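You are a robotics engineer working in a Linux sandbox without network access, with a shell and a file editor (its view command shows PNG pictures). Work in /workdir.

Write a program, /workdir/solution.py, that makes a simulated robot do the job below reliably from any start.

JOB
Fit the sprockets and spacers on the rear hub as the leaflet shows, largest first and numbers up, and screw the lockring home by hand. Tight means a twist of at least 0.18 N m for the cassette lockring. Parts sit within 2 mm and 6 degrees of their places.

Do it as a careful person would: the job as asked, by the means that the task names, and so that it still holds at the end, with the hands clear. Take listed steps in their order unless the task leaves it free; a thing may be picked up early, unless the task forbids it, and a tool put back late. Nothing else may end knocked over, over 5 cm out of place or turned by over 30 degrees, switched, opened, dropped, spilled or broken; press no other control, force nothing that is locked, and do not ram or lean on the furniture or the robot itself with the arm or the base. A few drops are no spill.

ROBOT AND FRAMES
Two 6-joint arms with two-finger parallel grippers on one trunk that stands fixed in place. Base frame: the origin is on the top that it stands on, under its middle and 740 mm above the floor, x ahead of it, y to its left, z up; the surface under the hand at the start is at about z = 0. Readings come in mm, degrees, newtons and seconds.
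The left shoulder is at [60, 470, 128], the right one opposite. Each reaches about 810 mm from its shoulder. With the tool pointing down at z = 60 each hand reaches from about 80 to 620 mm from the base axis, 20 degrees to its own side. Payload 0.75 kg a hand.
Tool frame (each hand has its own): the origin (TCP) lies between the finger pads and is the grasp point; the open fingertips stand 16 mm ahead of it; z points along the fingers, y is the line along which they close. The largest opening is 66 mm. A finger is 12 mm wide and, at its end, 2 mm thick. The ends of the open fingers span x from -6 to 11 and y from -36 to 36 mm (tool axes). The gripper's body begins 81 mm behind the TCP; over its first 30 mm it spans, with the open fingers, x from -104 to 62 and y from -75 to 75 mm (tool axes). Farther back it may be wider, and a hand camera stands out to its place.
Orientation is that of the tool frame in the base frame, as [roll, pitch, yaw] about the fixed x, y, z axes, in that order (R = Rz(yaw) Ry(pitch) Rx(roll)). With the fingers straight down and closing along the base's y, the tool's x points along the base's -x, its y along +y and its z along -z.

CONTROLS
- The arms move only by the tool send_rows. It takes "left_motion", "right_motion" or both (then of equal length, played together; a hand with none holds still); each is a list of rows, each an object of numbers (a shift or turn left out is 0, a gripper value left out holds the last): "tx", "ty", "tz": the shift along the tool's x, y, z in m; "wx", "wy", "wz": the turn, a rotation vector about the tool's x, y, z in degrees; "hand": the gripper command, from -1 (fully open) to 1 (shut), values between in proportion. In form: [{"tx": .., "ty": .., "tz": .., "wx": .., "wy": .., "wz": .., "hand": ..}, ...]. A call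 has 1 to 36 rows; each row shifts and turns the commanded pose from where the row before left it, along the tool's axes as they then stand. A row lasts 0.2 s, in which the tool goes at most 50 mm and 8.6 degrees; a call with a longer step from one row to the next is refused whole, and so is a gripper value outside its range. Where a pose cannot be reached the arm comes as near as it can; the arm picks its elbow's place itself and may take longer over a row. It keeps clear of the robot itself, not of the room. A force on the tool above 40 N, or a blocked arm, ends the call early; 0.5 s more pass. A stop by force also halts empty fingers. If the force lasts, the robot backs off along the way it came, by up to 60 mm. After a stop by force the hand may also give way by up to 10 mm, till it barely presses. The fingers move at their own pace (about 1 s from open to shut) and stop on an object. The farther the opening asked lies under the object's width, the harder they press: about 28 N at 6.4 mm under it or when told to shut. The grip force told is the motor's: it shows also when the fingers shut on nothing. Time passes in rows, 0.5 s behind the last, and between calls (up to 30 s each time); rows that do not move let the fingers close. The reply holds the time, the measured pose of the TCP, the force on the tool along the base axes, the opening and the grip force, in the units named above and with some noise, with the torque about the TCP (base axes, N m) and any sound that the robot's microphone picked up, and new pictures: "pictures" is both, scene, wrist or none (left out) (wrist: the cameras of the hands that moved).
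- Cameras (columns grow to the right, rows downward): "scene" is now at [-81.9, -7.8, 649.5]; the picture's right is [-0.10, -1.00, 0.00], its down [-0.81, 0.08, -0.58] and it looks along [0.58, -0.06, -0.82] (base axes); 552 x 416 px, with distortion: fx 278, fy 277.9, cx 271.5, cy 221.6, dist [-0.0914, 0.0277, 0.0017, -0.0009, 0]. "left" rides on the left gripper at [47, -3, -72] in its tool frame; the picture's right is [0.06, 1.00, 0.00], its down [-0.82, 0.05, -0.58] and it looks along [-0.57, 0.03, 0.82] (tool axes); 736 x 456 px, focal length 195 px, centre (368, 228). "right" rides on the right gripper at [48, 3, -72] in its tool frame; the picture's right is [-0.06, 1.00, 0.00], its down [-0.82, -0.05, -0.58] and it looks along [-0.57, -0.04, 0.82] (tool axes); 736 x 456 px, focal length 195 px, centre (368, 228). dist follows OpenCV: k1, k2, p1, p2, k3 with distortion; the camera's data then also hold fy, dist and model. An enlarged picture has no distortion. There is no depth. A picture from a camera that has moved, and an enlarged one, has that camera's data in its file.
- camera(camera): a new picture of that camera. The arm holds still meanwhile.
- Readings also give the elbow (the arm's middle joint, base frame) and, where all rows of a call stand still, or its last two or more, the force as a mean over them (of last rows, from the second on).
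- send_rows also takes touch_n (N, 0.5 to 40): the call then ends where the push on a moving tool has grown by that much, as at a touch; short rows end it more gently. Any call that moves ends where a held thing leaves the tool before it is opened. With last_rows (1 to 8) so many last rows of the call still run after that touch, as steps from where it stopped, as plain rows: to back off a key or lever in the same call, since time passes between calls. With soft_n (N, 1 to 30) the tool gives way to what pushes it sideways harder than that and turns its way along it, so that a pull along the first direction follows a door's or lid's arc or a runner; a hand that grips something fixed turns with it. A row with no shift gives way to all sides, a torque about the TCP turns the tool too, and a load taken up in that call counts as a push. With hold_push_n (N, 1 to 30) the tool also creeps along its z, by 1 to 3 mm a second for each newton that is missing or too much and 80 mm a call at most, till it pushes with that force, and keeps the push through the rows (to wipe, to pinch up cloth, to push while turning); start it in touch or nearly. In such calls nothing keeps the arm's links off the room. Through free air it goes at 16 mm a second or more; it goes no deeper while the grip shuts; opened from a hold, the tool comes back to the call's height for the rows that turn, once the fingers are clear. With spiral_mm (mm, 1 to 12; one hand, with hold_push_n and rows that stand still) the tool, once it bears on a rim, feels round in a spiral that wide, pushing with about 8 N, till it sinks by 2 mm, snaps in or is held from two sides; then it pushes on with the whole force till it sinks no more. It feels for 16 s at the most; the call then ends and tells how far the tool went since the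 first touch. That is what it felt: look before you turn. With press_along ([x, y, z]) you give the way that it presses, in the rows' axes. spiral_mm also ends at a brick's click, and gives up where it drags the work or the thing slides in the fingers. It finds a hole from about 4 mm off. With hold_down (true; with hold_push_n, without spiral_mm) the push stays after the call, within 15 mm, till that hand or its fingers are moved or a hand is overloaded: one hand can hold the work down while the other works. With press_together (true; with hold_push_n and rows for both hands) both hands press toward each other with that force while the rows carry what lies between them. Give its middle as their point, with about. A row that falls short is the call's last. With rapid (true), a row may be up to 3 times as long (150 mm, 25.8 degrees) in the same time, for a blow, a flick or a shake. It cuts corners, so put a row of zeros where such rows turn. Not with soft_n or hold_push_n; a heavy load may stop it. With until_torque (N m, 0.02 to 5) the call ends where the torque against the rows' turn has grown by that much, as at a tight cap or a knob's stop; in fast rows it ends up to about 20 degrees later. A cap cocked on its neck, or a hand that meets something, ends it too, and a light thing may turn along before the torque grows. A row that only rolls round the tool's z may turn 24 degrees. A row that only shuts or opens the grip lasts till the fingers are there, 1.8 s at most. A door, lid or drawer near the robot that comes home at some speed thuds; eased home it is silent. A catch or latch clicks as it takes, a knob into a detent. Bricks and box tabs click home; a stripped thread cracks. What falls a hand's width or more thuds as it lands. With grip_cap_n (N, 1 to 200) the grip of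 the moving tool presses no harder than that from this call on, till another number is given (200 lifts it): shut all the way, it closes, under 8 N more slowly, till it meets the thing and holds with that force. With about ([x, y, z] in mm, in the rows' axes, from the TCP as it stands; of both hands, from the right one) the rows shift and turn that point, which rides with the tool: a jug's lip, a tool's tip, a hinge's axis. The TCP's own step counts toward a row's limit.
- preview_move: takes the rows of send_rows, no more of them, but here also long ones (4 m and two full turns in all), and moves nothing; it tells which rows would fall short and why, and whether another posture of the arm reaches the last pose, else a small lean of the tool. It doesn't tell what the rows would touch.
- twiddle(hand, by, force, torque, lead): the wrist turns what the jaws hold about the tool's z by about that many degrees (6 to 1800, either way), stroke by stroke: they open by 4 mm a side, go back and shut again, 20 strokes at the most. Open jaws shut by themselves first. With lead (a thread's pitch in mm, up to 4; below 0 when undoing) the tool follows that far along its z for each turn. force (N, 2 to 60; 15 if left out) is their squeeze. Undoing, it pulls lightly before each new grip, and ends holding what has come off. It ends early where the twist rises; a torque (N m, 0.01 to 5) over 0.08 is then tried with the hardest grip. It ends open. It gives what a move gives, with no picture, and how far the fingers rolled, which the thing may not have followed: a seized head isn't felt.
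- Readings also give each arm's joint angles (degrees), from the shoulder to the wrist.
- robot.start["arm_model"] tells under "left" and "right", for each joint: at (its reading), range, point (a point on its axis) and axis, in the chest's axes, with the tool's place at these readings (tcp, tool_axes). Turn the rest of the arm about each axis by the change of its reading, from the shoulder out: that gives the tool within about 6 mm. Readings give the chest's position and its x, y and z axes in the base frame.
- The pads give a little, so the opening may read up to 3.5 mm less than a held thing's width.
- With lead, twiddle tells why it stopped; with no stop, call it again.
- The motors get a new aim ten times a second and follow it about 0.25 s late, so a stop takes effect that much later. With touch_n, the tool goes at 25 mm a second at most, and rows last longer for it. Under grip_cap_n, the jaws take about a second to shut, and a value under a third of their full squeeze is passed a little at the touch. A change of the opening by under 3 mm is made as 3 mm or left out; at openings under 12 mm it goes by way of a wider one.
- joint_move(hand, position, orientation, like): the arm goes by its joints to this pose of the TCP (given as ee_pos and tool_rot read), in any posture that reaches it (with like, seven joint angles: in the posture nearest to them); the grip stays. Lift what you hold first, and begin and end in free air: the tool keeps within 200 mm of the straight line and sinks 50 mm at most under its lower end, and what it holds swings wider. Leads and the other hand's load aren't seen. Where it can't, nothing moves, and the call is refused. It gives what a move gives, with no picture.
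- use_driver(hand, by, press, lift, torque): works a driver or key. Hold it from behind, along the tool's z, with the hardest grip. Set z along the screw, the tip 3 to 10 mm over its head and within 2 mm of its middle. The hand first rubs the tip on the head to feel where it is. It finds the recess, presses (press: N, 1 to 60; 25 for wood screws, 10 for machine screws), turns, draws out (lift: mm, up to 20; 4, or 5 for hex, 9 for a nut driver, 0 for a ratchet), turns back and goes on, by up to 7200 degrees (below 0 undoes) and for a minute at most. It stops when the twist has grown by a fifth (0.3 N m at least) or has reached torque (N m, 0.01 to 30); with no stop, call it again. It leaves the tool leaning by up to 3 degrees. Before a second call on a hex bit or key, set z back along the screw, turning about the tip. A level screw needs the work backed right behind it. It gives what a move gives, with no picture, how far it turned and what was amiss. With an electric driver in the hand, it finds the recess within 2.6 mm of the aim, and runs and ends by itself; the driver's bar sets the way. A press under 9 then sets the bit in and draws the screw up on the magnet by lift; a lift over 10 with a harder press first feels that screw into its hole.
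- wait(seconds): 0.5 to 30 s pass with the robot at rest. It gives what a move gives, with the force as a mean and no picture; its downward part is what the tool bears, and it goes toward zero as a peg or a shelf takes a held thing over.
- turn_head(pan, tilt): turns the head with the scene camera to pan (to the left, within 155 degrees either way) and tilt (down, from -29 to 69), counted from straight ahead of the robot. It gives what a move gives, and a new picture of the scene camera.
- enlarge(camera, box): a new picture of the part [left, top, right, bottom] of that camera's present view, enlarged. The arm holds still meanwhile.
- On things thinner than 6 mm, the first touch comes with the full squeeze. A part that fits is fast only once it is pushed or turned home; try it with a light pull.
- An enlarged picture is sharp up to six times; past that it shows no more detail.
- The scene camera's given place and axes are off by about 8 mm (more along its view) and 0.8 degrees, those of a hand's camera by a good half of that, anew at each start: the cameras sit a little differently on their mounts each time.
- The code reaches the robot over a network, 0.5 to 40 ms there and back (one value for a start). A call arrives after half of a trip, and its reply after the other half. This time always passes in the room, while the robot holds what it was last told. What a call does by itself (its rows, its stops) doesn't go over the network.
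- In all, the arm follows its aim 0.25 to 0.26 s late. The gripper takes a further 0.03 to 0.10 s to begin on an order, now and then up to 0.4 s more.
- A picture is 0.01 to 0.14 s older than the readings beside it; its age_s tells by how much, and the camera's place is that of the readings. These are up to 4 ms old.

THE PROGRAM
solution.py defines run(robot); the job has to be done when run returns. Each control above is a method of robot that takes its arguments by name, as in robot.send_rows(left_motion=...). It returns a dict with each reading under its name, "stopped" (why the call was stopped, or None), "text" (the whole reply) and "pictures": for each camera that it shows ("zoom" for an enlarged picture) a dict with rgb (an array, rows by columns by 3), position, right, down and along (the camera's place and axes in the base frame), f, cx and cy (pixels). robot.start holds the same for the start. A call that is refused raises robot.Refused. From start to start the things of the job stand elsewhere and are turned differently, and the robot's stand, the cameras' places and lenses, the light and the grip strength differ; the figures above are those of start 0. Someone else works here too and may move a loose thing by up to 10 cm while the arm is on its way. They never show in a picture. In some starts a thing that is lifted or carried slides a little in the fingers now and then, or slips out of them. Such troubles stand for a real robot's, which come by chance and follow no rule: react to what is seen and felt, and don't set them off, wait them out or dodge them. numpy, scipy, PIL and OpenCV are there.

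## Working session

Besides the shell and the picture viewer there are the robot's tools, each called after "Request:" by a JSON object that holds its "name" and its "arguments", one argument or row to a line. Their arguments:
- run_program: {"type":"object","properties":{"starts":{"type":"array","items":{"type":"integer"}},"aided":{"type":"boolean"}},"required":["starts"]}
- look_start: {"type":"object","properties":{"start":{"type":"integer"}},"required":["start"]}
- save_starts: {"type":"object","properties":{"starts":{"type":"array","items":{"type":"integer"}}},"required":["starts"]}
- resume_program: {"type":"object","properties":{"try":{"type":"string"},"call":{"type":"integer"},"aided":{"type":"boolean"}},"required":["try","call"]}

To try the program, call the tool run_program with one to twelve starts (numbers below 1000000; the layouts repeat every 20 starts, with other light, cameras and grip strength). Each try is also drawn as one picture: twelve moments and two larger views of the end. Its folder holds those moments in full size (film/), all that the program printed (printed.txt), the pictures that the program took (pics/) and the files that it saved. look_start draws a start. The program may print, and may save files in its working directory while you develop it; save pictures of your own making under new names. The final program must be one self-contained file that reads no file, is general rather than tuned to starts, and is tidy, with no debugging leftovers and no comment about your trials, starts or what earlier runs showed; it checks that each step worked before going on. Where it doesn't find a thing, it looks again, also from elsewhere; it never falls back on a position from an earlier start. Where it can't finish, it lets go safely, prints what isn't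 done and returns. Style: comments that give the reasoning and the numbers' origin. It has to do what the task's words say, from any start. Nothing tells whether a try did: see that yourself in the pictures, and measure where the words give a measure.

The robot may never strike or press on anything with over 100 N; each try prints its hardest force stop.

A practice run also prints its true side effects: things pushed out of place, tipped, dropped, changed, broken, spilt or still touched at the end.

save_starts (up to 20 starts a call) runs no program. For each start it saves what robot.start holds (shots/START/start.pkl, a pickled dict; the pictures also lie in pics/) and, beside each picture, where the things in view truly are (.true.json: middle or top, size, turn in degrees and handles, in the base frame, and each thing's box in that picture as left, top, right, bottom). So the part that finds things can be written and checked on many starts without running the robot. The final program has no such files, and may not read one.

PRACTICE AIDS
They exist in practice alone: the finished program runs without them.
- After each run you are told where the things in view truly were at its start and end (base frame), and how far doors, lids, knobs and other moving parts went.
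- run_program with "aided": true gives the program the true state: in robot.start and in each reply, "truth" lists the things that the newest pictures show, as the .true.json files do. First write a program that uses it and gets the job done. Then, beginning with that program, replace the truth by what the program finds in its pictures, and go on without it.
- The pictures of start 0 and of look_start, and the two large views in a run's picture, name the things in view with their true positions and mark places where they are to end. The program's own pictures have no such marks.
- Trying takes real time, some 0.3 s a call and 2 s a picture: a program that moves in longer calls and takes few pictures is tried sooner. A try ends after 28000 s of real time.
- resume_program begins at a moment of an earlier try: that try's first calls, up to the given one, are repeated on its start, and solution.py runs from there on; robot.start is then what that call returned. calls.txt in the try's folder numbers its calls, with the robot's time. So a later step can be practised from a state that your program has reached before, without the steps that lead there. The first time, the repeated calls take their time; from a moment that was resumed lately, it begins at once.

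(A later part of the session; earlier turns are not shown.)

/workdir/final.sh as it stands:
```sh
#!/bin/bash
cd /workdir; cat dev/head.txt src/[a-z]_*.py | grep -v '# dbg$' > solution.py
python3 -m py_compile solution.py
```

```bash
cd /workdir && for s in 215 220; do echo "#### $s"; sed -n '/== *lockring/,$p' runs/063_start$s/lines.txt | grep -v "  hub  \|pull " | cut -c1-150; done
```

```text
#### 215
272 ==  lockring TRUE (-82 0 37 y0 t0)
277  located  [-81.86 0.42 29.94 | 0.1 0.2 0.0] sh 0.82
282  held     [-82.13 -0.63 30.15 | -0.3 0.1 0.0] sh 0.89 moved [-0.28 -1.05  0.15 -0.31  0.08  0.  ] 37.6
282    grip: depth 0.5 tilt 0.4 37.6
285  held     [-85.23 2.03 170.88 | 0.4 -0.1 0.2] sh 0.87 moved [-0.17  0.24  0.67  0.72 -0.17  0.  ] 37.6
288  held     [31.88 1.37 159.09 | -0.3 -0.2 59.8] sh 0.89 moved [-0.12 -0.01 -0.03 -0.09 -0.01  0.  ] 37.6
290  held     [31.99 1.15 159.63 | 0.0 -0.0 59.8] sh 0.90 moved [ 0.12 -0.23 -0.11 -0.1   0.02 -0.  ] 37.6
291   down  [-0.16 -0.79 -1.85 | -0.3 -0.0 0.3] [  8.7 -11.8   6.9]
292   turned  -160 [ 0.5 -1.9 -0.3] [-0.11, -0.04, 0.02] 37.6
295 --  lockring TRUE (31 1 158 y258 t0)
296  ring     [30.97 1.02 151.30 | 0.2 0.1 0.0] sh 0.86
304    not settled [-0.04  0.1  -5.52] [ 6.4 -9.1  3.8]
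304   grip  [ 30.93   1.12 155.28]
305 TROUBLE the fingers have missed the lockring
306  held     [30.83 1.11 151.35 | 0.1 -0.1 -1.5] sh 0.88 moved [-0.03  1.78  5.88 -0.12 -0.33 -1.29] 40.8
308   free: the left arm cannot reach that far
309 --  lockring TRUE (31 1 158 y259 t0)
311  SEATED   [30.71 1.11 150.92 | -0.1 0.5 0.0] sh 0.81 147
312   grip  [ 30.01   1.34 161.46]
314   turned  -160 [-7.8  9.2 -0.6] [-0.12, -0.13, 0.05] 37.4
317 --  lockring TRUE (31 1 157 y100 t0)
318  ring     [30.65 0.93 150.96 | 0.0 0.2 0.0] sh 0.86
321   grip  [ 31.15   0.76 160.67]
322 TROUBLE the fingers have missed the lockring
324   free: the left arm cannot reach that far
325 --  lockring TRUE (31 1 158 y102 t0)
327  SEATED   [30.84 0.94 150.65 | -0.0 0.2 -0.0] sh 0.76 147
331   grip  [ 31.34   0.68 159.17]
333   stop    -123 [-7.3 10.2 -1.8] [-0.25, -0.35, -0.13] 37.6
340   passed -154 None [-6.5  9.1 -0.3] [ 30.16   0.46 155.49]
341   tight  -157 [0.22, -0.01, 0.08] [ 5.5 -8.1  6.8] 37.6
341   turned  -157 [ 5.5 -8.1  6.8] [0.22, -0.01, 0.08] 37.6
345 --  lockring TRUE (31 1 157 y-53 t0)
346  ring     [30.96 0.44 150.51 | 0.1 -0.1 -0.0] sh 0.81
348   grip  [ 30.44   1.07 158.77]
350   turned  -160 [ -8.4   9.3 -10.7] [-0.3, -0.16, 0.06] 37.6
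353 --  lockring TRUE (31 1 157 y147 t0)
354  ring     [30.48 0.74 150.25 | 0.0 0.3 -0.0] sh 0.86
354   grip  [ 31.39   1.02 160.47]
356   turned  -159 [-3.7  5.4 -5.1] [-0.24, -0.11, 0.07] 37.6
359 --  lockring TRUE (31 1 156 y-12 t0)
360  ring     [30.60 0.98 149.45 | 0.1 -0.0 -0.0] sh 0.86
361   grip  [ 30.59   0.73 158.89]
363   turned  -159 [-7.   9.9 -9. ] [-0.26, -0.08, 0.06] 37.6
366 --  lockring TRUE (31 1 156 y188 t0)
367  ring     [30.75 0.69 149.39 | -0.1 0.2 -0.0] sh 0.88
371   grip  [ 30.18   1.16 159.37]
373   turned  -160 [ 2.9 -2.9 -0.4] [0.0, -0.07, 0.09] 37.8
376 --  lockring TRUE (31 1 155 y29 t0)
377  ring     [30.57 0.90 148.42 | 0.1 0.1 -0.0] sh 0.83
378   grip  [ 30.05   0.15 156.67]
380   turned  -159 [ 3.4 -6.8  0. ] [-0.08, 0.0, 0.05] 37.6
384 --  lockring TRUE (31 1 155 y229 t0)
385  ring     [30.89 0.20 148.00 | -0.1 0.2 -0.0] sh 0.84
393    not settled [-1.08  1.66 -3.12] [-8.7 10.8 -4. ]
393   grip  [ 29.81   1.87 154.38]
395   stop    -17 [-7.3 10.2 -8. ] [-0.16, -0.17, -0.24] 37.6
399   passed -13 stopped in row 5 (left hand): the torque grew by the amount asked; the commanded pose is now the measured one [-6.8  9.9 -9.1] [ 27.8
400   tight  -15 [0.17, 0.15, 0.25] [ 4.3 -8.1  6.7] 37.6
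401   tight  -19 [-0.35, -0.16, 0.31] [-8.2 10.3 -7.5] 37.6
402   tight  -24 [0.26, 0.18, 0.07] [  7.  -10.2   8. ] 37.6
403   tight  -27 [0.26, 0.07, 0.18] [ 5.9 -8.4  9.8] 37.4
404   tight  -30 [-0.16, -0.01, 0.39] [-2.9  2.4 -0.2] 37.4
405   tight  -36 [-0.27, 0.02, 0.11] [-10.5  16.2  -5.8] 36.8
406   tight  -40 [0.35, 0.09, 0.13] [ 2.4 -5.   9.2] 36.8
407   tight  -44 [-0.09, 0.14, 0.11] [-8.6 12.1 -4.6] 36.8
408   tight  -48 [0.18, -0.03, 0.13] [-3.5  4.6 -1.5] 36.8
409   tight  -52 [0.26, -0.01, 0.16] [-2.7  2.8  0.9] 36.8
410   tight  -56 [0.38, 0.07, 0.19] [ 3.5 -4.6  8. ] 36.8
411   tight  -60 [0.03, -0.04, 0.2] [-3.8  5.4 -0.5] 36.8
411   turned  -60 [-3.8  5.4 -0.5] [0.03, -0.04, 0.2] 36.8
414 --  lockring TRUE (31 0 155 y179 t0)
415  ring     [31.42 0.01 147.96 | 0.2 -0.1 -0.0] sh 0.80
424    not settled [ 0.9   0.51 -4.36] [ 4.3 -4.4  3.5]
424   grip  [ 32.32   0.52 153.1 ]
424 TROUBLE the fingers do not get level with the lockring
425 --  lockring TRUE (31 0 155 y179 t0)
427  SEATED   [31.12 -0.11 147.59 | -0.2 0.3 0.0] sh 0.81 147
430   grip  [ 30.87   0.56 158.07]
432   stop    -10 [-6.3 10.  -2.6] [-0.11, -0.17, -0.2] 37.6
438   passed -5 stopped in row 4 (left hand): the torque grew by the amount asked; the commanded pose is now the measured one [-6.8  9.5 -1.5] [ 30.16
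439   tight  -6 [-0.36, -0.22, 0.23] [-7.6  9.7 -2.1] 37.6
440   tight  -10 [0.22, 0.14, 0.28] [ 1.9 -3.8  3.2] 37.6
441   tight  -14 [0.35, 0.22, 0.33] [ 4.9 -8.8  7.8] 37.6
442   tight  -17 [0.02, -0.15, 0.39] [-2.5  2.8  0.5] 37.6
443   tight  -21 [0.3, 0.16, 0.43] [ 4.9 -9.2  8.4] 37.6
443   turned  -21 [ 4.9 -9.2  8.4] [0.3, 0.16, 0.43] 37.6
447 --  lockring TRUE (31 1 155 y159 t0)
448  ring     [30.73 0.85 147.98 | 0.1 0.0 -0.0] sh 0.88
453   grip  [ 31.1    0.51 156.77]
455   stop    -3 [-6.1 10.5 -2.9] [-0.08, -0.18, -0.38] 37.6
461   passed 2 stopped in row 5 (left hand): the torque grew by the amount asked; the commanded pose is now the measured one [-7.8 10.5 -3.1] [ 31.17 
462   tight  1 [-0.2, -0.21, 0.32] [-7.7  9.8 -2.2] 37.6
463   tight  -3 [0.02, 0.09, 0.32] [ 3.2 -6.1  4.6] 37.6
464   tight  -7 [-0.22, -0.24, 0.34] [-7.4 10.2 -0.9] 37.6
464   turned  -7 [-7.4 10.2 -0.9] [-0.22, -0.24, 0.34] 37.6
468 --  lockring TRUE (30 1 155 y161 t0)
469  ring     [30.52 0.93 147.94 | -0.1 0.1 -0.0] sh 0.89
472 DONE
#### 220
280 ==  lockring TRUE (-82 0 37 y0 t0)
285  located  [-82.70 0.90 30.38 | -0.1 -0.2 0.0] sh 0.59
285   upright 85 flipped 36
285  anyhow   [-82.20 0.53 29.37 | 0.0 -0.1 -0.0] sh 0.79 False TRUE (-82 0 37 y0 t0)
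291  held     [-81.89 0.27 29.50 | -0.3 -0.7 -0.0] sh 0.80 moved [ 0.31 -0.26  0.13 -0.37 -0.6  -0.  ] 37.8
291    grip: depth 0.4 tilt 0.5 37.8
294  held     [-82.84 1.50 170.58 | -0.0 -0.5 -0.3] sh 0.84 moved [-0.01  0.2   0.19  0.42 -0.11  0.  ] 37.8
297  held     [29.07 2.22 153.97 | 0.3 0.4 61.0] sh 0.85 moved [ 0.1  -0.07 -0.33 -0.25  0.22 -0.  ] 37.8
302  held     [29.62 2.08 156.42 | 0.7 0.2 60.9] sh 0.86 moved [ 0.67 -0.44  0.47  0.43 -0.29 -0.  ] 37.4
303   down  [-0.28 -1.52 -1.15 | -0.7 -0.1 0.1] [  9.7 -15.2   6.2]
304   turned  -160 [  7.6 -12.3   1.9] [0.35, 0.28, 0.07] 37.4
307 --  lockring TRUE (30 1 158 y260 t0)
308  ring     [29.78 0.53 151.50 | -0.1 -0.3 0.0] sh 0.81
316    not settled [-0.5  -0.19  7.57] [-0.2  0.3 -1.3]
316   grip  [ 29.28   0.34 168.56]
316 TROUBLE the fingers do not get level with the lockring
317 --  lockring TRUE (30 1 158 y260 t0)
319  SEATED   [29.60 0.68 151.25 | -0.1 -0.0 0.0] sh 0.83 147
328    not settled [-0.35  0.23 -7.23] [ 4.3 -7.7  0.4]
328   grip  [ 29.25   0.9  153.52]
328 TROUBLE the fingers do not get level with the lockring
329 --  lockring TRUE (30 1 158 y260 t0)
331  SEATED   [29.37 0.70 151.53 | -0.2 -0.1 -0.0] sh 0.74 147
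336   grip  [ 29.89   0.25 160.61]
338  held     [29.89 0.42 151.71 | 0.0 -0.4 -0.4] sh 0.91 moved [ 0.13  0.02  0.38 -0.11 -0.51  0.  ] 37.4
339   down  [-0.44 -0.72 -1.60 | -0.3 0.0 0.0] [-0.3 -0.2  0.1]
340   turned  -160 [  6.7 -11.8   5.1] [0.33, 0.13, 0.04] 37.4
343 --  lockring TRUE (30 1 157 y100 t0)
344  ring     [29.68 0.41 151.14 | -0.1 -0.5 0.0] sh 0.84
345   grip  [ 29.18   0.35 160.82]
347   turned  -160 [-0.3  0.3 -0.3] [-0.13, -0.18, 0.04] 37.8
350 --  lockring TRUE (30 1 157 y-59 t0)
351  ring     [29.53 0.57 150.69 | -0.2 -0.4 -0.0] sh 0.83
359    not settled [-0.58 -0.23  0.7 ] [-0.6  1.  -1.2]
359   grip  [ 28.95   0.34 160.89]
360 TROUBLE the fingers have missed the lockring
362   free: the left arm cannot reach that far
363 --  lockring TRUE (30 1 157 y-59 t0)
365  SEATED   [29.58 0.71 150.22 | -0.4 -0.2 0.0] sh 0.78 147
367   grip  [ 30.16   1.11 158.97]
369   turned  -160 [-2.9  3.9  5.2] [0.05, -0.09, 0.09] 37.8
372 --  lockring TRUE (30 1 156 y141 t0)
373  ring     [30.11 -0.02 150.44 | -0.1 -0.4 -0.0] sh 0.79
376   grip  [ 30.24  -0.56 159.79]
378   turned  -160 [ -9.5  14.  -11.9] [-0.25, -0.25, 0.06] 37.4
381 --  lockring TRUE (30 1 156 y-20 t0)
382  ring     [29.66 -0.24 149.64 | -0.4 -0.2 -0.0] sh 0.83
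383   grip  [ 30.54   0.19 159.87]
385   stop    -13 [-1.  -0.9  0.3] [-0.08, 0.03, -0.02] 0.0
385 TROUBLE the fingers have slid off the lockring
387   free: the left arm cannot reach that far
388 --  lockring TRUE (30 0 156 y-27 t0)
390  SEATED   [29.72 -0.91 149.09 | -0.1 -0.1 0.0] sh 0.77 147
394   grip  [ 29.38  -0.55 159.37]
396   turned  -159 [-8.3 12.1 -3.4] [-0.19, -0.26, 0.04] 37.8
399 --  lockring TRUE (30 1 155 y171 t0)
400  ring     [29.70 -0.17 149.16 | 0.0 -0.5 0.0] sh 0.81
408    not settled [-0.18 -0.93  1.84] [-7.4 11.  -4. ]
408   grip  [ 29.52  -1.1  160.5 ]
408 TROUBLE the fingers do not get level with the lockring
409 --  lockring TRUE (30 1 155 y171 t0)
411  SEATED   [29.35 0.22 148.65 | -0.4 -0.1 0.0] sh 0.78 147
420    not settled [-0.19  0.4  -1.64] [ 5.  -6.3 -0.3]
420   grip  [ 29.16   0.62 156.52]
422   turned  -160 [ -7.7  11.9 -12.1] [-0.38, -0.25, 0.05] 37.4
425 --  lockring TRUE (30 1 155 y11 t0)
426  ring     [29.10 0.08 148.74 | -0.3 -0.4 0.0] sh 0.81
431   grip  [ 28.95  -0.32 157.73]
433   stop    -153 [ 3.4 -3.6  3. ] [0.07, 0.16, -0.21] 37.4
437   passed -150 stopped in row 5 (left hand): the torque grew by the amount asked; the commanded pose is now the measured one [ 1.4 -1.6 -0.2] [ 29.
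438   tight  -152 [-0.3, -0.26, 0.2] [-8.  12.3 -3.2] 37.4
439   tight  -156 [0.14, 0.04, 0.24] [ 2.7 -4.5  2.5] 37.4
439   turned  -156 [ 2.7 -4.5  2.5] [0.14, 0.04, 0.24] 37.4
442 --  lockring TRUE (30 1 155 y217 t0)
443  ring     [29.28 0.07 148.43 | -0.2 -0.4 -0.0] sh 0.79
447   grip  [ 28.87   0.69 156.9 ]
449   stop    -3 [-2.5  5.1 -2.5] [-0.19, -0.01, -0.45] 37.8
453   passed 6 stopped in row 4 (left hand): the torque grew by the amount asked; the commanded pose is now the measured one [  7.6 -11.7   9. ] [ 29.
454   tight  4 [0.18, 0.05, 0.42] [ 5.  -8.6  5.1] 37.8
455   tight  -0 [-0.29, -0.12, 0.28] [-7.2  9.1 -7.6] 37.8
456   tight  -5 [0.16, 0.08, 0.3] [ 5.9 -8.1  4.8] 37.8
457   tight  -9 [-0.39, -0.22, 0.22] [-5.2  9.1 -7.2] 37.8
458   tight  -12 [-0.31, -0.26, 0.31] [-4.6  6.9 -7.3] 37.8
458   turned  -12 [-4.6  6.9 -7.3] [-0.31, -0.26, 0.31] 37.8
461 --  lockring TRUE (30 1 155 y212 t0)
462  ring     [29.16 0.13 148.51 | -0.1 -0.2 0.0] sh 0.84
467   grip  [ 28.29  -0.02 157.36]
469   stop    -3 [ 4.9 -8.1  4.8] [0.06, 0.13, -0.26] 37.8
475   passed 4 stopped in row 3 (left hand): the torque grew by the amount asked; the commanded pose is now the measured one [ 4.8 -8.   5.8] [ 27.97 
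476   tight  2 [0.19, 0.05, 0.35] [ 5.6 -9.3  6.7] 37.4
477   tight  -2 [0.2, 0.08, 0.4] [ 4.2 -7.3  4.1] 37.4
478   tight  -5 [0.23, 0.06, 0.41] [  6.1 -10.5   8.5] 37.8
478   turned  -5 [  6.1 -10.5   8.5] [0.23, 0.06, 0.41] 37.8
481 --  lockring TRUE (30 1 155 y205 t0)
482  ring     [29.64 0.21 148.43 | -0.1 -0.4 -0.0] sh 0.83
485 DONE
```

```bash
cd /workdir && grep -n -B12 -A6 "TROUBLE the 13" runs/063_start216/lines.txt | cut -c1-150; echo ....; grep -B4 -A6 "TROUBLE the \(fingers\|left\)" runs/063_start216/lines.txt | cut -c1-150; echo "#### 217"; grep -v "  held  \|  hub  \|press \|station\|pull \|tight " runs/063_start217/lines.txt | cut -c1-140 | sed -n '5,45p'; sed -n '/== *lockring/,$p' runs/063_start217/lines.txt | grep "lockring TRUE\|stop\|turned" | cut -c1-100
```

```text
142-231  hub      [30.98 1.15 152.99 | -0.0 -0.0 0.1] sh 0.56
143-232   press  [-1.33 0.82 0.33 | -0.1 -7.5 0.5] [-2.8  0.  -4.   7. ] [-0.6  3.2 10.3]
144-233   press  [-0.97 0.91 0.54 | 0.2 -7.3 0.3] [ 1.13 -0.51 -4.    7.  ] [ -7.7 -10.2   5.5]
145-234   press  [-0.30 1.03 0.51 | -0.2 -5.9 0.1] [ 2.7  -1.12 -4.    6.  ] [ -9.5 -13.2   4.3]
146-235   press  [-0.27 0.99 0.44 | -0.0 -4.8 0.6] [ 3.6  -1.88 -4.    4.5 ] [ -6.9 -12.8   4.6]
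147-236   press  [-0.01 0.96 0.31 | -0.2 -3.2 0.5] [ 4.48 -2.58 -4.    3.  ] [ -8.2 -11.    4.3]
148-237   press  [0.47 1.02 0.24 | -0.0 -1.7 0.7] [ 5.28 -3.   -4.    1.5 ] [ -7.9 -11.    4.6]
149-238   press  [0.70 0.85 0.29 | 0.0 -0.8 0.2] [ 0.47  1.   -7.    0.  ] [-2.  -3.3  3.7]
150-239   press  [2.29 1.64 0.24 | 0.3 -1.3 0.7] [  0.7    0.85 -11.     0.  ] [-1.9 -4.4  8.4]
151-240   press  [2.74 1.68 0.34 | 0.4 -1.3 0.6] [  1.   1. -11.   0.] [-1.4 -3.6  5.6]
152-241  held     [32.89 3.54 153.34 | 0.7 -0.4 0.6] sh 0.77 moved [-0.09 -0.13  0.   -0.11  0.68  0.04] 53.8
153-243  held     [33.46 4.28 162.29 | 0.6 -0.4 0.7] sh 0.75 moved [ 0.53 -0.19  0.19 -0.01 -0.17 -0.03] 53.8
154:244 TROUBLE the 13-tooth sprocket does not go on
155-245  held     [32.94 3.93 170.50 | 0.4 -0.3 0.7] sh 0.71 moved [ 0.26 -0.34 -0.11  0.04 -0.19  0.03] 53.8
156-250   put back [0.00 -120.00 30.00 | 0.0 0.0 1.9] [2.78 1.11 8.81 | 0.3 -1.0 0.7]
157-254 --  13-tooth sprocket TRUE (2 -118 31 y3 t0)
158-258   number 0.092 at -1, in view 1.00
159-258  anyhow   [2.30 -117.92 29.89 | -0.1 0.8 2.7] sh 0.98 False TRUE (2 -118 31 y3 t0)
160-258   stray grip right [-3.81 -21.87 15.07 | 0.0 177.0 180.0] heading 15
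....
464   pull   5 [-7.4 10.2 -1.3] [ 30.16   0.77 158.97]
465   pull   7 [-7.1 10.9 -4. ] [ 30.02   0.65 159.24]
466   pull   9 [ 0.9  0.8 -6. ] [ 30.03   0.99 159.44]
467   passed 1 stopped in row 3 (left hand): the held thing left the tool; the commanded pose is now the measured one [ 5.2 -8.3  4.2] [ 30.33  -0.08 
467 TROUBLE the fingers have slid off the lockring
469   free: the left arm cannot reach that far
470 --  lockring TRUE (31 1 155 y208 t0)
472  hub      [30.62 1.05 153.00 | -0.0 0.0 -0.2] sh 0.70
472  SEATED   [30.74 1.10 147.31 | 0.1 0.3 -0.0] sh 0.81 147
481    not settled [-0.12  0.06 -1.44] [-1.8  3.6 -2.7]
481   grip  [ 30.63   1.15 155.37]
483   stop    -2 [  8.  -11.1   8.3] [0.17, 0.16, -0.21] 38.0
485   pull   3 [-5.2  8.4 -0.2] [ 30.78   1.52 156.24]
486   pull   5 [-7.3 11.3 -2.3] [ 30.8    1.53 156.3 ]
487   pull   7 [ 4.  -5.6 -0.8] [ 30.74   1.44 156.51]
488 TROUBLE the left arm was stopped: stopped in row 3 (left hand): the held thing left the tool; the commanded pose is now the measured one
490   free: the left arm cannot reach that far
491 --  lockring TRUE (31 1 155 y209 t0)
493  hub      [30.86 1.46 153.00 | -0.0 0.0 0.1] sh 0.49
493  SEATED   [30.70 1.24 147.57 | -0.4 0.4 0.0] sh 0.83 147
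497   grip  [ 30.43   0.82 156.49]
499   stop    -2 [ 0.8 -0.8  1.9] [0.11, 0.12, -0.23] 38.0
#### 217
 43    grip: depth 0.1 tilt 0.4 27.5
 48   attempt 
 56   on [0.17 -1.49 -5.56 | -7.2 0.6 0.5]
 59 --  sprocket cluster TRUE (30 1 153 y0 t8)
 61  SEATED   [30.91 0.34 152.08 | -0.7 0.0 0.2] sh 0.32 122
 61  anyhow   [31.25 0.32 147.72 | -3.9 -6.1 0.5] sh 0.73 False TRUE (30 1 153 y0 t8)
 66   pressed home [ 32.89   2.17 151.52] [ 5.1 -8.9  1.4]
 67 --  sprocket cluster TRUE (30 1 128 y0 t0)
 71  SEATED   [30.84 0.94 122.61 | -0.1 0.7 0.2] sh 0.80 122
 71 ==  first spacer TRUE (-80 225 50 y0 t0) (-80 157 50 y0 t0) (-80 89 50 y0 t0)
 76  located  [-79.83 88.53 48.49 | -0.0 0.2 2.4] sh 0.86
 85    grip: depth 0.3 tilt 2.6 40.4
 90   attempt 
 96   on [0.16 0.12 -4.72 | -0.2 -0.2 0.1]
 99 --  first spacer TRUE (-80 225 50 y0 t0) (-80 157 50 y0 t0) (30 0 150 y-20 t12)
101  SEATED   [30.76 0.29 147.32 | -4.4 -8.6 0.0] sh 0.85 134
106   pressed home [ 33.78   3.52 143.81] [ 5.7 -6.8  2.5]
107 --  first spacer TRUE (-80 225 50 y0 t0) (-80 157 50 y0 t0) (29 3 149 y-25 t31)
111  SEATED   [32.43 -1.78 152.75 | -0.2 0.1 0.0] sh 0.14 134
111  anyhow   [30.15 2.64 147.29 | -28.8 -11.8 -1.8] sh 0.65 False TRUE (-80 225 50 y0 t0) (-80 157 50 y0 t0) (29 3 149 y-25 t31)
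111   stray grip left [-6.33 -18.83 14.74 | 0.0 162.0 180.0] heading 45
114  anyhow   [29.86 2.70 147.86 | -29.3 -10.2 -2.4] sh 0.71 False TRUE (-80 225 50 y0 t0) (-80 157 50 y0 t0) (29 3 149 y-25 t31)
119   taken 2.1 [-0.5  1.3  1.3] [0.69 1.10 0.38 | -0.5 0.1 -0.1]
128   put back [-80.00 89.00 52.00 | 0.0 0.0 -55.4] [-0.08 -0.57 0.42 | 0.0 -0.1 -0.2]
131 --  first spacer TRUE (-80 225 50 y0 t0) (-80 157 50 y0 t0) (-81 89 50 y-70 t0)
133  located  [-80.85 88.72 48.76 | 0.0 0.2 1.6] sh 0.91
138    grip: depth 1.0 tilt 1.4 40.1
143   attempt 
149   on [0.03 0.42 -8.27 | 0.6 -1.9 0.0]
152 --  first spacer TRUE (-80 225 50 y0 t0) (-80 157 50 y0 t0) (30 0 135 y-90 t0)
154  SEATED   [30.99 0.34 133.46 | 0.3 0.2 0.0] sh 0.92 134
154 ==  17-tooth sprocket TRUE (60 -215 49 y0 t0)
159  located  [59.94 -214.80 48.36 | 0.0 0.0 -0.0] sh 0.98
166    grip: depth -1.8 tilt 0.5 65.1
171   attempt 
177   on [-0.01 0.57 -6.09 | 0.1 2.1 -0.2]
182   wedged still? 0.12
182 --  17-tooth sprocket TRUE (30 0 138 y0 t0)
184  SEATED   [30.00 0.08 137.17 | -0.3 -0.2 0.2] sh 0.59 137
184 ==  second spacer TRUE (-80 225 50 y0 t0) (-80 157 50 y0 t0) (30 0 135 y-89 t0)
190  located  [-80.06 156.51 48.43 | -0.0 0.1 2.4] sh 0.65
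329 ==  lockring TRUE (-82 0 37 y0 t0)
358   turned  -160 [ 1.2 -3.7  1.1] [0.16, 0.07, 0.04] 38.0
361 --  lockring TRUE (39 13 160 y54 t0)
382 --  lockring TRUE (-101 0 37 y16 t0)
413 --  lockring TRUE (-82 -1 37 y-67 t0)
443   turned  -160 [ 2.3 -3.8  1.6] [0.15, 0.14, -0.02] 37.7
446 --  lockring TRUE (30 0 158 y185 t0)
451   turned  -160 [-1.5  2.8  3.2] [0.04, 0.01, 0.01] 37.7
454 --  lockring TRUE (30 0 158 y25 t0)
459   turned  -160 [-6.8 13.4 -0.1] [-0.14, 0.01, 0.03] 37.8
462 --  lockring TRUE (30 0 157 y226 t0)
466   turned  -160 [ 0.6 -2.2  0. ] [-0.18, -0.18, 0.05] 37.7
469 --  lockring TRUE (30 0 157 y66 t0)
472   turned  -159 [ 0.3 -0.8  1.9] [0.15, -0.01, 0.06] 37.7
475 --  lockring TRUE (30 0 156 y267 t0)
478   turned  -159 [-1.8  3.9 -0.3] [-0.23, -0.08, 0.04] 37.8
481 --  lockring TRUE (30 0 156 y107 t0)
484   turned  -160 [ 0.9 -1.4 -0.2] [-0.1, -0.13, 0.01] 37.7
487 --  lockring TRUE (30 0 155 y-53 t0)
490   turned  -159 [-2.9  6.1 -1.8] [-0.29, -0.21, 0.02] 37.7
493 --  lockring TRUE (30 0 155 y147 t0)
497   turned  -159 [-2.6  3.5  1.8] [0.04, 0.11, 0.15] 37.8
500 --  lockring TRUE (30 -1 155 y-11 t0)
503   stop    -8 [-2.   4.6 -0.6] [-0.16, -0.11, -0.23] 37.7
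506   passed -3 stopped in row 4 (left hand): the torque grew by the amount asked; the commanded pos
511   turned  -20 [-0.2 -3.5  1.9] [0.15, 0.14, 0.36] 37.8
514 --  lockring TRUE (30 -1 155 y-29 t0)
518   stop    -4 [-2.6  5.   0.2] [-0.18, -0.04, -0.23] 37.8
522   passed 1 stopped in row 4 (left hand): the torque grew by the amount asked; the commanded pose
528   turned  -20 [ 2.8 -7.4  6.3] [0.24, 0.15, 0.35] 37.8
531 --  lockring TRUE (31 0 155 y-28 t0)
```

```bash
cd /workdir && ./final.sh && python3 dev/lint.py; awk 'length>120' solution.py; grep -n "dbg\|log(\|ROBOT\|truth\|open(" solution.py; wc -l solution.py; cp solution.py /tmp/solution064.py
```

```text
unused globals {'run', 'woodiness'}
unused attrs set() unused methods set()
1147:    light = (seen * np.log(view.colour(pixels).mean(-1) + 10)).astype(np.float32)
2023 solution.py
```

Request:
{"name": "run_program", "arguments": {
  "starts": [222,223,224,225,226,227,228,229,230,235]
}}

```text
start 222: the program ran to its end; ended at 695 s after 396 calls; force stops 0; side effects: none; picture: runs/064_start222/film.png
truly, at the start (base frame, mm): sprocket cluster middle [285.0, 195.0, 54.0], turned -90.0 degrees; spacer ring middle [160.0, 245.0, 50.0], turned -90.0 degrees; seventeen-tooth sprocket middle [300.0, -195.0, 49.0], turned -90.0 degrees; spacer ring middle [160.0, 177.0, 50.0], turned -90.0 degrees; fifteen-tooth sprocket middle [175.0, -95.0, 49.0], turned -90.0 degrees; spacer ring middle [160.0, 109.0, 50.0], turned -90.0 degrees; thirteen-tooth sprocket middle [295.0, -90.0, 49.0], turned -90.0 degrees; collared sprocket middle [175.0, -190.0, 51.0], turned -90.0 degrees; cassette lockring middle [158.0, 20.0, 37.0], turned -90.0 degrees; rear hub middle [270.0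, 20.0, 92.0], turned -90.0 degrees; cassette leaflet middle [515.0, 39.0, 133.0], turned -98.0 degrees; cassette work board middle [240.0, 20.0, 26.0], turned -90.0 degrees
truly, at the end (base frame, mm): sprocket cluster middle [270.0, 22.0, 128.0], turned -90.0 degrees; spacer ring middle [271.0, 21.0, 145.0], turned -112.0 degrees; seventeen-tooth sprocket middle [271.0, 21.0, 138.0], turned -91.0 degrees; spacer ring middle [270.0, 21.0, 140.0], turned -112.0 degrees; fifteen-tooth sprocket middle [270.0, 21.0, 143.0], turned -91.0 degrees; spacer ring middle [271.0, 21.0, 135.0], turned -111.0 degrees; thirteen-tooth sprocket middle [271.0, 21.0, 148.0], turned -91.0 degrees; collared sprocket middle [271.0, 21.0, 151.0], turned -91.0 degrees; cassette lockring middle [271.0, 21.0, 155.0], turned -57.0 degrees; rear hub middle [271.0, 21.0, 92.0], turned -90.0 degrees; cassette work board middle [240.0, 20.0, 26.0], turned -90.0 degrees; cassette leaflet middle [515.0, 39.0, 133.0], turned -98.0 degrees; spares tin middle [560.0, -465.0, 28.0], turned -96.0 degrees; abrasives box middle [560.0, 505.0, 35.0], turned -86.0 degrees
All parts are fitted.  The lockring stood firm at a twist reading of 0.39 N m.

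start 223: the program ran to its end; ended at 682 s after 394 calls; force stops 0; side effects: none; picture: runs/064_start223/film.png
truly, at the start (base frame, mm): sprocket cluster middle [285.0, 195.0, 54.0], turned -90.0 degrees; spacer ring middle [160.0, 245.0, 50.0], turned -90.0 degrees; seventeen-tooth sprocket middle [300.0, -195.0, 49.0], turned -90.0 degrees; spacer ring middle [160.0, 177.0, 50.0], turned -90.0 degrees; fifteen-tooth sprocket middle [175.0, -95.0, 49.0], turned -90.0 degrees; spacer ring middle [160.0, 109.0, 50.0], turned -90.0 degrees; thirteen-tooth sprocket middle [295.0, -90.0, 49.0], turned -90.0 degrees; collared sprocket middle [175.0, -190.0, 51.0], turned -90.0 degrees; cassette lockring middle [158.0, 20.0, 37.0], turned -90.0 degrees; rear hub middle [270.0, 20.0, 92.0], turned -90.0 degrees; cassette leaflet middle [532.0, 59.0, 133.0], turned -91.0 degrees; cassette work board middle [240.0, 20.0, 26.0], turned -90.0 degrees; spares tin middle [560.0, -465.0, 28.0], turned -96.0 degrees
truly, at the end (base frame, mm): sprocket cluster middle [270.0, 21.0, 128.0], turned -91.0 degrees; spacer ring middle [271.0, 21.0, 145.0], turned -114.0 degrees; seventeen-tooth sprocket middle [270.0, 21.0, 138.0], turned -90.0 degrees; spacer ring middle [270.0, 21.0, 140.0], turned -115.0 degrees; fifteen-tooth sprocket middle [270.0, 21.0, 143.0], turned -91.0 degrees; spacer ring middle [270.0, 21.0, 135.0], turned -116.0 degrees; thirteen-tooth sprocket middle [270.0, 21.0, 148.0], turned -91.0 degrees; collared sprocket middle [270.0, 21.0, 151.0], turned -91.0 degrees; cassette lockring middle [270.0, 21.0, 155.0], turned 102.0 degrees; rear hub middle [270.0, 21.0, 92.0], turned -90.0 degrees; cassette work board middle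 [240.0, 20.0, 26.0], turned -90.0 degrees; cassette leaflet middle [532.0, 59.0, 133.0], turned -91.0 degrees; spares tin middle [560.0, -465.0, 28.0], turned -96.0 degrees; abrasives box middle [560.0, 505.0, 35.0], turned -86.0 degrees
Trying again: the sprocket cluster sits badly in the fingers.
Trying again: the collared sprocket sits badly in the fingers.
All parts are fitted.  The lockring stood firm at a twist reading of 0.41 N m.

start 224: the program ran to its end; ended at 903 s after 502 calls; force stops 0; side effects: none; picture: runs/064_start224/film.png
truly, at the start (base frame, mm): sprocket cluster middle [285.0, 195.0, 54.0], turned -90.0 degrees; spacer ring middle [160.0, 245.0, 50.0], turned -90.0 degrees; seventeen-tooth sprocket middle [300.0, -195.0, 49.0], turned -90.0 degrees; spacer ring middle [160.0, 177.0, 50.0], turned -90.0 degrees; fifteen-tooth sprocket middle [175.0, -95.0, 49.0], turned -90.0 degrees; spacer ring middle [160.0, 109.0, 50.0], turned -90.0 degrees; thirteen-tooth sprocket middle [295.0, -90.0, 49.0], turned -90.0 degrees; collared sprocket middle [175.0, -190.0, 51.0], turned -90.0 degrees; cassette lockring middle [158.0, 20.0, 37.0], turned -90.0 degrees; rear hub middle [270.0, 20.0, 92.0], turned -90.0 degrees; cassette work board middle [240.0, 20.0, 26.0], turned -90.0 degrees; cassette leaflet middle [517.0, 79.0, 133.0], turned -85.0 degrees
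truly, at the end (base frame, mm): sprocket cluster middle [271.0, 22.0, 128.0], turned -91.0 degrees; spacer ring middle [271.0, 22.0, 145.0], turned -110.0 degrees; seventeen-tooth sprocket middle [271.0, 22.0, 138.0], turned -90.0 degrees; spacer ring middle [271.0, 22.0, 140.0], turned -110.0 degrees; fifteen-tooth sprocket middle [271.0, 22.0, 143.0], turned -91.0 degrees; spacer ring middle [271.0, 22.0, 135.0], turned -110.0 degrees; thirteen-tooth sprocket middle [271.0, 22.0, 148.0], turned -91.0 degrees; collared sprocket middle [271.0, 22.0, 151.0], turned -91.0 degrees; cassette lockring middle [271.0, 22.0, 155.0], turned 105.0 degrees; rear hub middle [271.0, 22.0, 92.0], turned -90.0 degrees; cassette work board middle [240.0, 21.0, 26.0], turned -90.0 degrees; cassette leaflet middle [517.0, 79.0, 133.0], turned -85.0 degrees; spares tin middle [560.0, -465.0, 28.0], turned -96.0 degrees; abrasives box middle [560.0, 505.0, 35.0], turned -86.0 degrees
Trying again: the collared sprocket does not go on.
Trying again: the collared sprocket sits badly in the fingers.
All parts are fitted.  The lockring stood firm at a twist reading of 0.40 N m.

start 225: the program ran to its end; ended at 668 s after 377 calls; force stops 0; side effects: none; picture: runs/064_start225/film.png
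truly, at the start (base frame, mm): sprocket cluster middle [285.0, 195.0, 54.0], turned -90.0 degrees; spacer ring middle [160.0, 245.0, 50.0], turned -90.0 degrees; seventeen-tooth sprocket middle [300.0, -195.0, 49.0], turned -90.0 degrees; spacer ring middle [160.0, 177.0, 50.0], turned -90.0 degrees; fifteen-tooth sprocket middle [175.0, -95.0, 49.0], turned -90.0 degrees; spacer ring middle [160.0, 109.0, 50.0], turned -90.0 degrees; thirteen-tooth sprocket middle [295.0, -90.0, 49.0], turned -90.0 degrees; collared sprocket middle [175.0, -190.0, 51.0], turned -90.0 degrees; cassette lockring middle [158.0, 20.0, 37.0], turned -90.0 degrees; rear hub middle [270.0, 20.0, 92.0], turned -90.0 degrees; cassette work board middle [240.0, 20.0, 26.0], turned -90.0 degrees; cassette leaflet middle [502.0, 49.0, 133.0], turned -89.0 degrees
truly, at the end (base frame, mm): sprocket cluster middle [271.0, 22.0, 128.0], turned -90.0 degrees; spacer ring middle [271.0, 21.0, 145.0], turned -111.0 degrees; seventeen-tooth sprocket middle [271.0, 21.0, 138.0], turned -90.0 degrees; spacer ring middle [271.0, 21.0, 140.0], turned -111.0 degrees; fifteen-tooth sprocket middle [271.0, 21.0, 143.0], turned -90.0 degrees; spacer ring middle [271.0, 21.0, 135.0], turned -111.0 degrees; thirteen-tooth sprocket middle [271.0, 21.0, 148.0], turned -91.0 degrees; collared sprocket middle [271.0, 21.0, 151.0], turned -91.0 degrees; cassette lockring middle [271.0, 21.0, 155.0], turned 105.0 degrees; rear hub middle [271.0, 21.0, 92.0], turned -90.0 degrees; cassette work board middle [240.0, 20.0, 26.0], turned -90.0 degrees; cassette leaflet middle [502.0, 49.0, 133.0], turned -89.0 degrees; spares tin middle [560.0, -465.0, 28.0], turned -96.0 degrees; abrasives box middle [560.0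, 505.0, 35.0], turned -86.0 degrees
All parts are fitted.  The lockring stood firm at a twist reading of 0.41 N m.

start 226: the program ran to its end; ended at 718 s after 407 calls; force stops 1, the hardest at 40 N; side effects: none; picture: runs/064_start226/film.png
truly, at the start (base frame, mm): sprocket cluster middle [385.0, 245.0, 54.0], turned -90.0 degrees; spacer ring middle [260.0, 295.0, 50.0], turned -90.0 degrees; seventeen-tooth sprocket middle [400.0, -145.0, 49.0], turned -90.0 degrees; spacer ring middle [260.0, 227.0, 50.0], turned -90.0 degrees; fifteen-tooth sprocket middle [275.0, -45.0, 49.0], turned -90.0 degrees; spacer ring middle [260.0, 159.0, 50.0], turned -90.0 degrees; thirteen-tooth sprocket middle [395.0, -40.0, 49.0], turned -90.0 degrees; collared sprocket middle [275.0, -140.0, 51.0], turned -90.0 degrees; cassette lockring middle [258.0, 70.0, 37.0], turned -90.0 degrees; rear hub middle [370.0, 70.0, 92.0], turned -90.0 degrees; cassette work board middle [340.0, 70.0, 26.0], turned -90.0 degrees; cassette leaflet middle [639.0, 178.0, 133.0], turned -91.0 degrees
truly, at the end (base frame, mm): sprocket cluster middle [369.0, 71.0, 128.0], turned -91.0 degrees; spacer ring middle [369.0, 71.0, 145.0], turned -100.0 degrees; seventeen-tooth sprocket middle [369.0, 71.0, 138.0], turned -91.0 degrees; spacer ring middle [369.0, 71.0, 140.0], turned -101.0 degrees; fifteen-tooth sprocket middle [369.0, 71.0, 143.0], turned -91.0 degrees; spacer ring middle [369.0, 71.0, 135.0], turned -99.0 degrees; thirteen-tooth sprocket middle [369.0, 71.0, 148.0], turned -91.0 degrees; collared sprocket middle [369.0, 71.0, 151.0], turned -91.0 degrees; cassette lockring middle [369.0, 71.0, 155.0], turned 84.0 degrees; rear hub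 middle [369.0, 71.0, 92.0], turned -90.0 degrees; cassette work board middle [340.0, 70.0, 26.0], turned -90.0 degrees; cassette leaflet middle [639.0, 178.0, 133.0], turned -91.0 degrees
Trying again: the left arm was stopped: stopped in row 12 (left hand): the force on the tool passed its limit at 40 N (the readings are from after the stop); the commanded pose is now the measured one.
All parts are fitted.  The lockring stood firm at a twist reading of 0.43 N m.

start 227: the program ran to its end; ended at 724 s after 412 calls; force stops 0; side effects: none; picture: runs/064_start227/film.png
truly, at the start (base frame, mm): sprocket cluster middle [285.0, 195.0, 54.0], turned -90.0 degrees; spacer ring middle [160.0, 245.0, 50.0], turned -90.0 degrees; seventeen-tooth sprocket middle [300.0, -195.0, 49.0], turned -90.0 degrees; spacer ring middle [160.0, 177.0, 50.0], turned -90.0 degrees; fifteen-tooth sprocket middle [175.0, -95.0, 49.0], turned -90.0 degrees; spacer ring middle [160.0, 109.0, 50.0], turned -90.0 degrees; thirteen-tooth sprocket middle [295.0, -90.0, 49.0], turned -90.0 degrees; collared sprocket middle [175.0, -190.0, 51.0], turned -90.0 degrees; cassette lockring middle [158.0, 20.0, 37.0], turned -90.0 degrees; rear hub middle [270.0, 20.0, 92.0], turned -90.0 degrees; cassette work board middle [240.0, 20.0, 26.0], turned -90.0 degrees; cassette leaflet middle [531.0, -76.0, 133.0], turned -95.0 degrees
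truly, at the end (base frame, mm): sprocket cluster middle [270.0, 22.0, 128.0], turned -91.0 degrees; spacer ring middle [270.0, 21.0, 145.0], turned -111.0 degrees; seventeen-tooth sprocket middle [270.0, 22.0, 138.0], turned -89.0 degrees; spacer ring middle [270.0, 21.0, 140.0], turned -113.0 degrees; fifteen-tooth sprocket middle [270.0, 21.0, 143.0], turned -90.0 degrees; spacer ring middle [269.0, 22.0, 135.0], turned -113.0 degrees; thirteen-tooth sprocket middle [270.0, 21.0, 148.0], turned -90.0 degrees; collared sprocket middle [270.0, 21.0, 151.0], turned -90.0 degrees; cassette lockring middle [270.0, 21.0, 155.0], turned 103.0 degrees; rear hub middle [270.0, 21.0, 92.0], turned -90.0 degrees; cassette work board middle [240.0, 20.0, 26.0], turned -90.0 degrees; cassette leaflet middle [531.0, -76.0, 133.0], turned -95.0 degrees; spares tin middle [560.0, -465.0, 28.0], turned -96.0 degrees; abrasives box middle [560.0, 505.0, 35.0], turned -86.0 degrees
Trying again: the 13-tooth sprocket sits badly in the fingers.
All parts are fitted.  The lockring stood firm at a twist reading of 0.44 N m.

start 228: the program ran to its end; ended at 674 s after 378 calls; force stops 0; side effects: none; picture: runs/064_start228/film.png
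truly, at the start (base frame, mm): sprocket cluster middle [285.0, 245.0, 54.0], turned -90.0 degrees; spacer ring middle [160.0, 295.0, 50.0], turned -90.0 degrees; seventeen-tooth sprocket middle [300.0, -145.0, 49.0], turned -90.0 degrees; spacer ring middle [160.0, 227.0, 50.0], turned -90.0 degrees; fifteen-tooth sprocket middle [175.0, -45.0, 49.0], turned -90.0 degrees; spacer ring middle [160.0, 159.0, 50.0], turned -90.0 degrees; thirteen-tooth sprocket middle [295.0, -40.0, 49.0], turned -90.0 degrees; collared sprocket middle [175.0, -140.0, 51.0], turned -90.0 degrees; cassette lockring middle [158.0, 70.0, 37.0], turned -90.0 degrees; rear hub middle [270.0, 70.0, 92.0], turned -90.0 degrees; cassette work board middle [240.0, 70.0, 26.0], turned -90.0 degrees; cassette leaflet middle [501.0, 50.0, 133.0], turned -88.0 degrees
truly, at the end (base frame, mm): sprocket cluster middle [270.0, 71.0, 128.0], turned -92.0 degrees; spacer ring middle [270.0, 71.0, 145.0], turned -116.0 degrees; seventeen-tooth sprocket middle [270.0, 71.0, 138.0], turned -91.0 degrees; spacer ring middle [270.0, 71.0, 140.0], turned -108.0 degrees; fifteen-tooth sprocket middle [270.0, 71.0, 143.0], turned -91.0 degrees; spacer ring middle [270.0, 71.0, 135.0], turned -109.0 degrees; thirteen-tooth sprocket middle [270.0, 71.0, 148.0], turned -91.0 degrees; collared sprocket middle [270.0, 71.0, 151.0], turned -91.0 degrees; cassette lockring middle [270.0, 71.0, 155.0], turned 106.0 degrees; rear hub middle [270.0, 71.0, 92.0], turned -90.0 degrees; cassette work board middle [240.0, 70.0, 26.0], turned -90.0 degrees; cassette leaflet middle [501.0, 50.0, 133.0], turned -88.0 degrees; spares tin middle [560.0, -415.0, 28.0], turned -96.0 degrees
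Trying again: the 13-tooth sprocket sits badly in the fingers.
All parts are fitted.  The lockring stood firm at a twist reading of 0.43 N m.

start 229: the program ran to its end; ended at 675 s after 384 calls; force stops 0; side effects: none; picture: runs/064_start229/film.png
truly, at the start (base frame, mm): sprocket cluster middle [335.0, 195.0, 54.0], turned -90.0 degrees; spacer ring middle [210.0, 245.0, 50.0], turned -90.0 degrees; seventeen-tooth sprocket middle [350.0, -195.0, 49.0], turned -90.0 degrees; spacer ring middle [210.0, 177.0, 50.0], turned -90.0 degrees; fifteen-tooth sprocket middle [225.0, -95.0, 49.0], turned -90.0 degrees; spacer ring middle [210.0, 109.0, 50.0], turned -90.0 degrees; thirteen-tooth sprocket middle [345.0, -90.0, 49.0], turned -90.0 degrees; collared sprocket middle [225.0, -190.0, 51.0], turned -90.0 degrees; cassette lockring middle [208.0, 20.0, 37.0], turned -90.0 degrees; rear hub middle [320.0, 20.0, 92.0], turned -90.0 degrees; cassette work board middle [290.0, 20.0, 26.0], turned -90.0 degrees; cassette leaflet middle [554.0, -27.0, 133.0], turned -85.0 degrees
truly, at the end (base frame, mm): sprocket cluster middle [321.0, 22.0, 128.0], turned -90.0 degrees; spacer ring middle [321.0, 22.0, 145.0], turned -108.0 degrees; seventeen-tooth sprocket middle [321.0, 22.0, 138.0], turned -90.0 degrees; spacer ring middle [321.0, 22.0, 140.0], turned -108.0 degrees; fifteen-tooth sprocket middle [320.0, 22.0, 143.0], turned -90.0 degrees; spacer ring middle [321.0, 21.0, 135.0], turned -108.0 degrees; thirteen-tooth sprocket middle [321.0, 22.0, 148.0], turned -91.0 degrees; collared sprocket middle [321.0, 22.0, 151.0], turned -91.0 degrees; cassette lockring middle [321.0, 21.0, 155.0], turned 94.0 degrees; rear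 hub middle [321.0, 21.0, 92.0], turned -90.0 degrees; cassette work board middle [290.0, 20.0, 26.0], turned -90.0 degrees; cassette leaflet middle [554.0, -27.0, 133.0], turned -85.0 degrees; spares tin middle [610.0, -465.0, 28.0], turned -96.0 degrees; abrasives box middle [610.0, 505.0, 35.0], turned -86.0 degrees
All parts are fitted.  The lockring stood firm at a twist reading of 0.39 N m.

start 230: the program ran to its end; ended at 705 s after 398 calls; force stops 0; side effects: none; picture: runs/064_start230/film.png
truly, at the start (base frame, mm): sprocket cluster middle [285.0, 195.0, 54.0], turned -90.0 degrees; spacer ring middle [160.0, 245.0, 50.0], turned -90.0 degrees; seventeen-tooth sprocket middle [300.0, -195.0, 49.0], turned -90.0 degrees; spacer ring middle [160.0, 177.0, 50.0], turned -90.0 degrees; fifteen-tooth sprocket middle [175.0, -95.0, 49.0], turned -90.0 degrees; spacer ring middle [160.0, 109.0, 50.0], turned -90.0 degrees; thirteen-tooth sprocket middle [295.0, -90.0, 49.0], turned -90.0 degrees; collared sprocket middle [175.0, -190.0, 51.0], turned -90.0 degrees; cassette lockring middle [158.0, 20.0, 37.0], turned -90.0 degrees; rear hub middle [270.0, 20.0, 92.0], turned -90.0 degrees; cassette work board middle [240.0, 20.0, 26.0], turned -90.0 degrees; cassette leaflet middle [530.0, -65.0, 133.0], turned -80.0 degrees
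truly, at the end (base frame, mm): sprocket cluster middle [270.0, 21.0, 128.0], turned -89.0 degrees; spacer ring middle [270.0, 21.0, 145.0], turned -112.0 degrees; seventeen-tooth sprocket middle [270.0, 21.0, 138.0], turned -90.0 degrees; spacer ring middle [270.0, 21.0, 140.0], turned -112.0 degrees; fifteen-tooth sprocket middle [270.0, 21.0, 143.0], turned -90.0 degrees; spacer ring middle [270.0, 21.0, 135.0], turned -111.0 degrees; thirteen-tooth sprocket middle [270.0, 21.0, 148.0], turned -91.0 degrees; collared sprocket middle [270.0, 21.0, 151.0], turned -90.0 degrees; cassette lockring middle [270.0, 21.0, 155.0], turned -58.0 degrees; rear hub middle [270.0, 21.0, 92.0], turned -90.0 degrees; cassette work board middle [240.0, 20.0, 26.0], turned -90.0 degrees; cassette leaflet middle [530.0, -65.0, 133.0], turned -80.0 degrees; spares tin middle [560.0, -465.0, 28.0], turned -96.0 degrees; abrasives box middle [560.0, 505.0, 35.0], turned -86.0 degrees
All parts are fitted.  The lockring stood firm at a twist reading of 0.46 N m.

start 235: the program ran to its end; ended at 764 s after 446 calls; force stops 0; side effects: none; picture: runs/064_start235/film.png
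truly, at the start (base frame, mm): sprocket cluster middle [385.0, 195.0, 54.0], turned -90.0 degrees; spacer ring middle [260.0, 245.0, 50.0], turned -90.0 degrees; seventeen-tooth sprocket middle [400.0, -195.0, 49.0], turned -90.0 degrees; spacer ring middle [260.0, 177.0, 50.0], turned -90.0 degrees; fifteen-tooth sprocket middle [275.0, -95.0, 49.0], turned -90.0 degrees; spacer ring middle [260.0, 109.0, 50.0], turned -90.0 degrees; thirteen-tooth sprocket middle [395.0, -90.0, 49.0], turned -90.0 degrees; collared sprocket middle [275.0, -190.0, 51.0], turned -90.0 degrees; cassette lockring middle [258.0, 20.0, 37.0], turned -90.0 degrees; rear hub middle [370.0, 20.0, 92.0], turned -90.0 degrees; cassette work board middle [340.0, 20.0, 26.0], turned -90.0 degrees; cassette leaflet middle [658.0, -58.0, 133.0], turned -92.0 degrees
truly, at the end (base frame, mm): sprocket cluster middle [371.0, 21.0, 128.0], turned -90.0 degrees; spacer ring middle [371.0, 21.0, 145.0], turned -102.0 degrees; seventeen-tooth sprocket middle [371.0, 21.0, 138.0], turned -90.0 degrees; spacer ring middle [371.0, 21.0, 140.0], turned -105.0 degrees; fifteen-tooth sprocket middle [371.0, 21.0, 143.0], turned -90.0 degrees; spacer ring middle [371.0, 21.0, 135.0], turned -105.0 degrees; thirteen-tooth sprocket middle [371.0, 21.0, 148.0], turned -91.0 degrees; collared sprocket middle [371.0, 21.0, 151.0], turned -91.0 degrees; cassette lockring middle [371.0, 21.0, 155.0], turned 112.0 degrees; rear hub middle [371.0, 21.0, 92.0], turned -90.0 degrees; cassette work board middle [340.0, 20.0, 26.0], turned -90.0 degrees
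Trying again: the second spacer has slid down in the fingers.
Trying again: the fingers have missed the lockring.
Letting go another way: the left arm cannot reach that far.
Trying again: the fingers do not get level with the lockring.
All parts are fitted.  The lockring stood firm at a twist reading of 0.39 N m.
```

```bash
cd /workdir && cmp solution.py /tmp/solution064.py && echo same; ls runs/064_start226/film; grep -n -i "force on the tool\|passed its limit" runs/064_start226/calls.txt | cut -c1-300; head -5 runs/064_start226/calls.txt | cut -c1-250; cat dev/pics.py
```

```text
same
00_0s.png
01_52s.png
02_79s.png
03_116s.png
04_155s.png
05_195s.png
06_253s.png
07_311s.png
08_405s.png
09_554s.png
10_616s.png
11_718s.png
1 2.7 s send_rows
2 4.8 s send_rows
3 8.2 s send_rows
4 8.2 s camera
5 11.9 s send_rows
import sys,glob,cv2,numpy as np
run,a,b=sys.argv[1],int(sys.argv[2]),int(sys.argv[3]); w=int(sys.argv[4]) if len(sys.argv)>4 else 300
out=sys.argv[5] if len(sys.argv)>5 else '/tmp/a.png'
ims=[]
for f in sorted(glob.glob(f'/workdir/runs/{run}/pics/*.png')):
    n=int(f.split('/')[-1][:3])
    if a<=n<=b:
        im=cv2.resize((255*(cv2.imread(f)/255.)**.75).astype(np.uint8),(w,w*456//736),interpolation=cv2.INTER_AREA)
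        cv2.putText(im,str(n),(3,16),0,.55,(0,0,255),2); ims.append(im)
c=max(1,1500//w); ims+=[ims[0]*0]*(-len(ims)%c)
cv2.imwrite(out,np.vstack([np.hstack(ims[j:j+c]) for j in range(0,len(ims),c)]))
```

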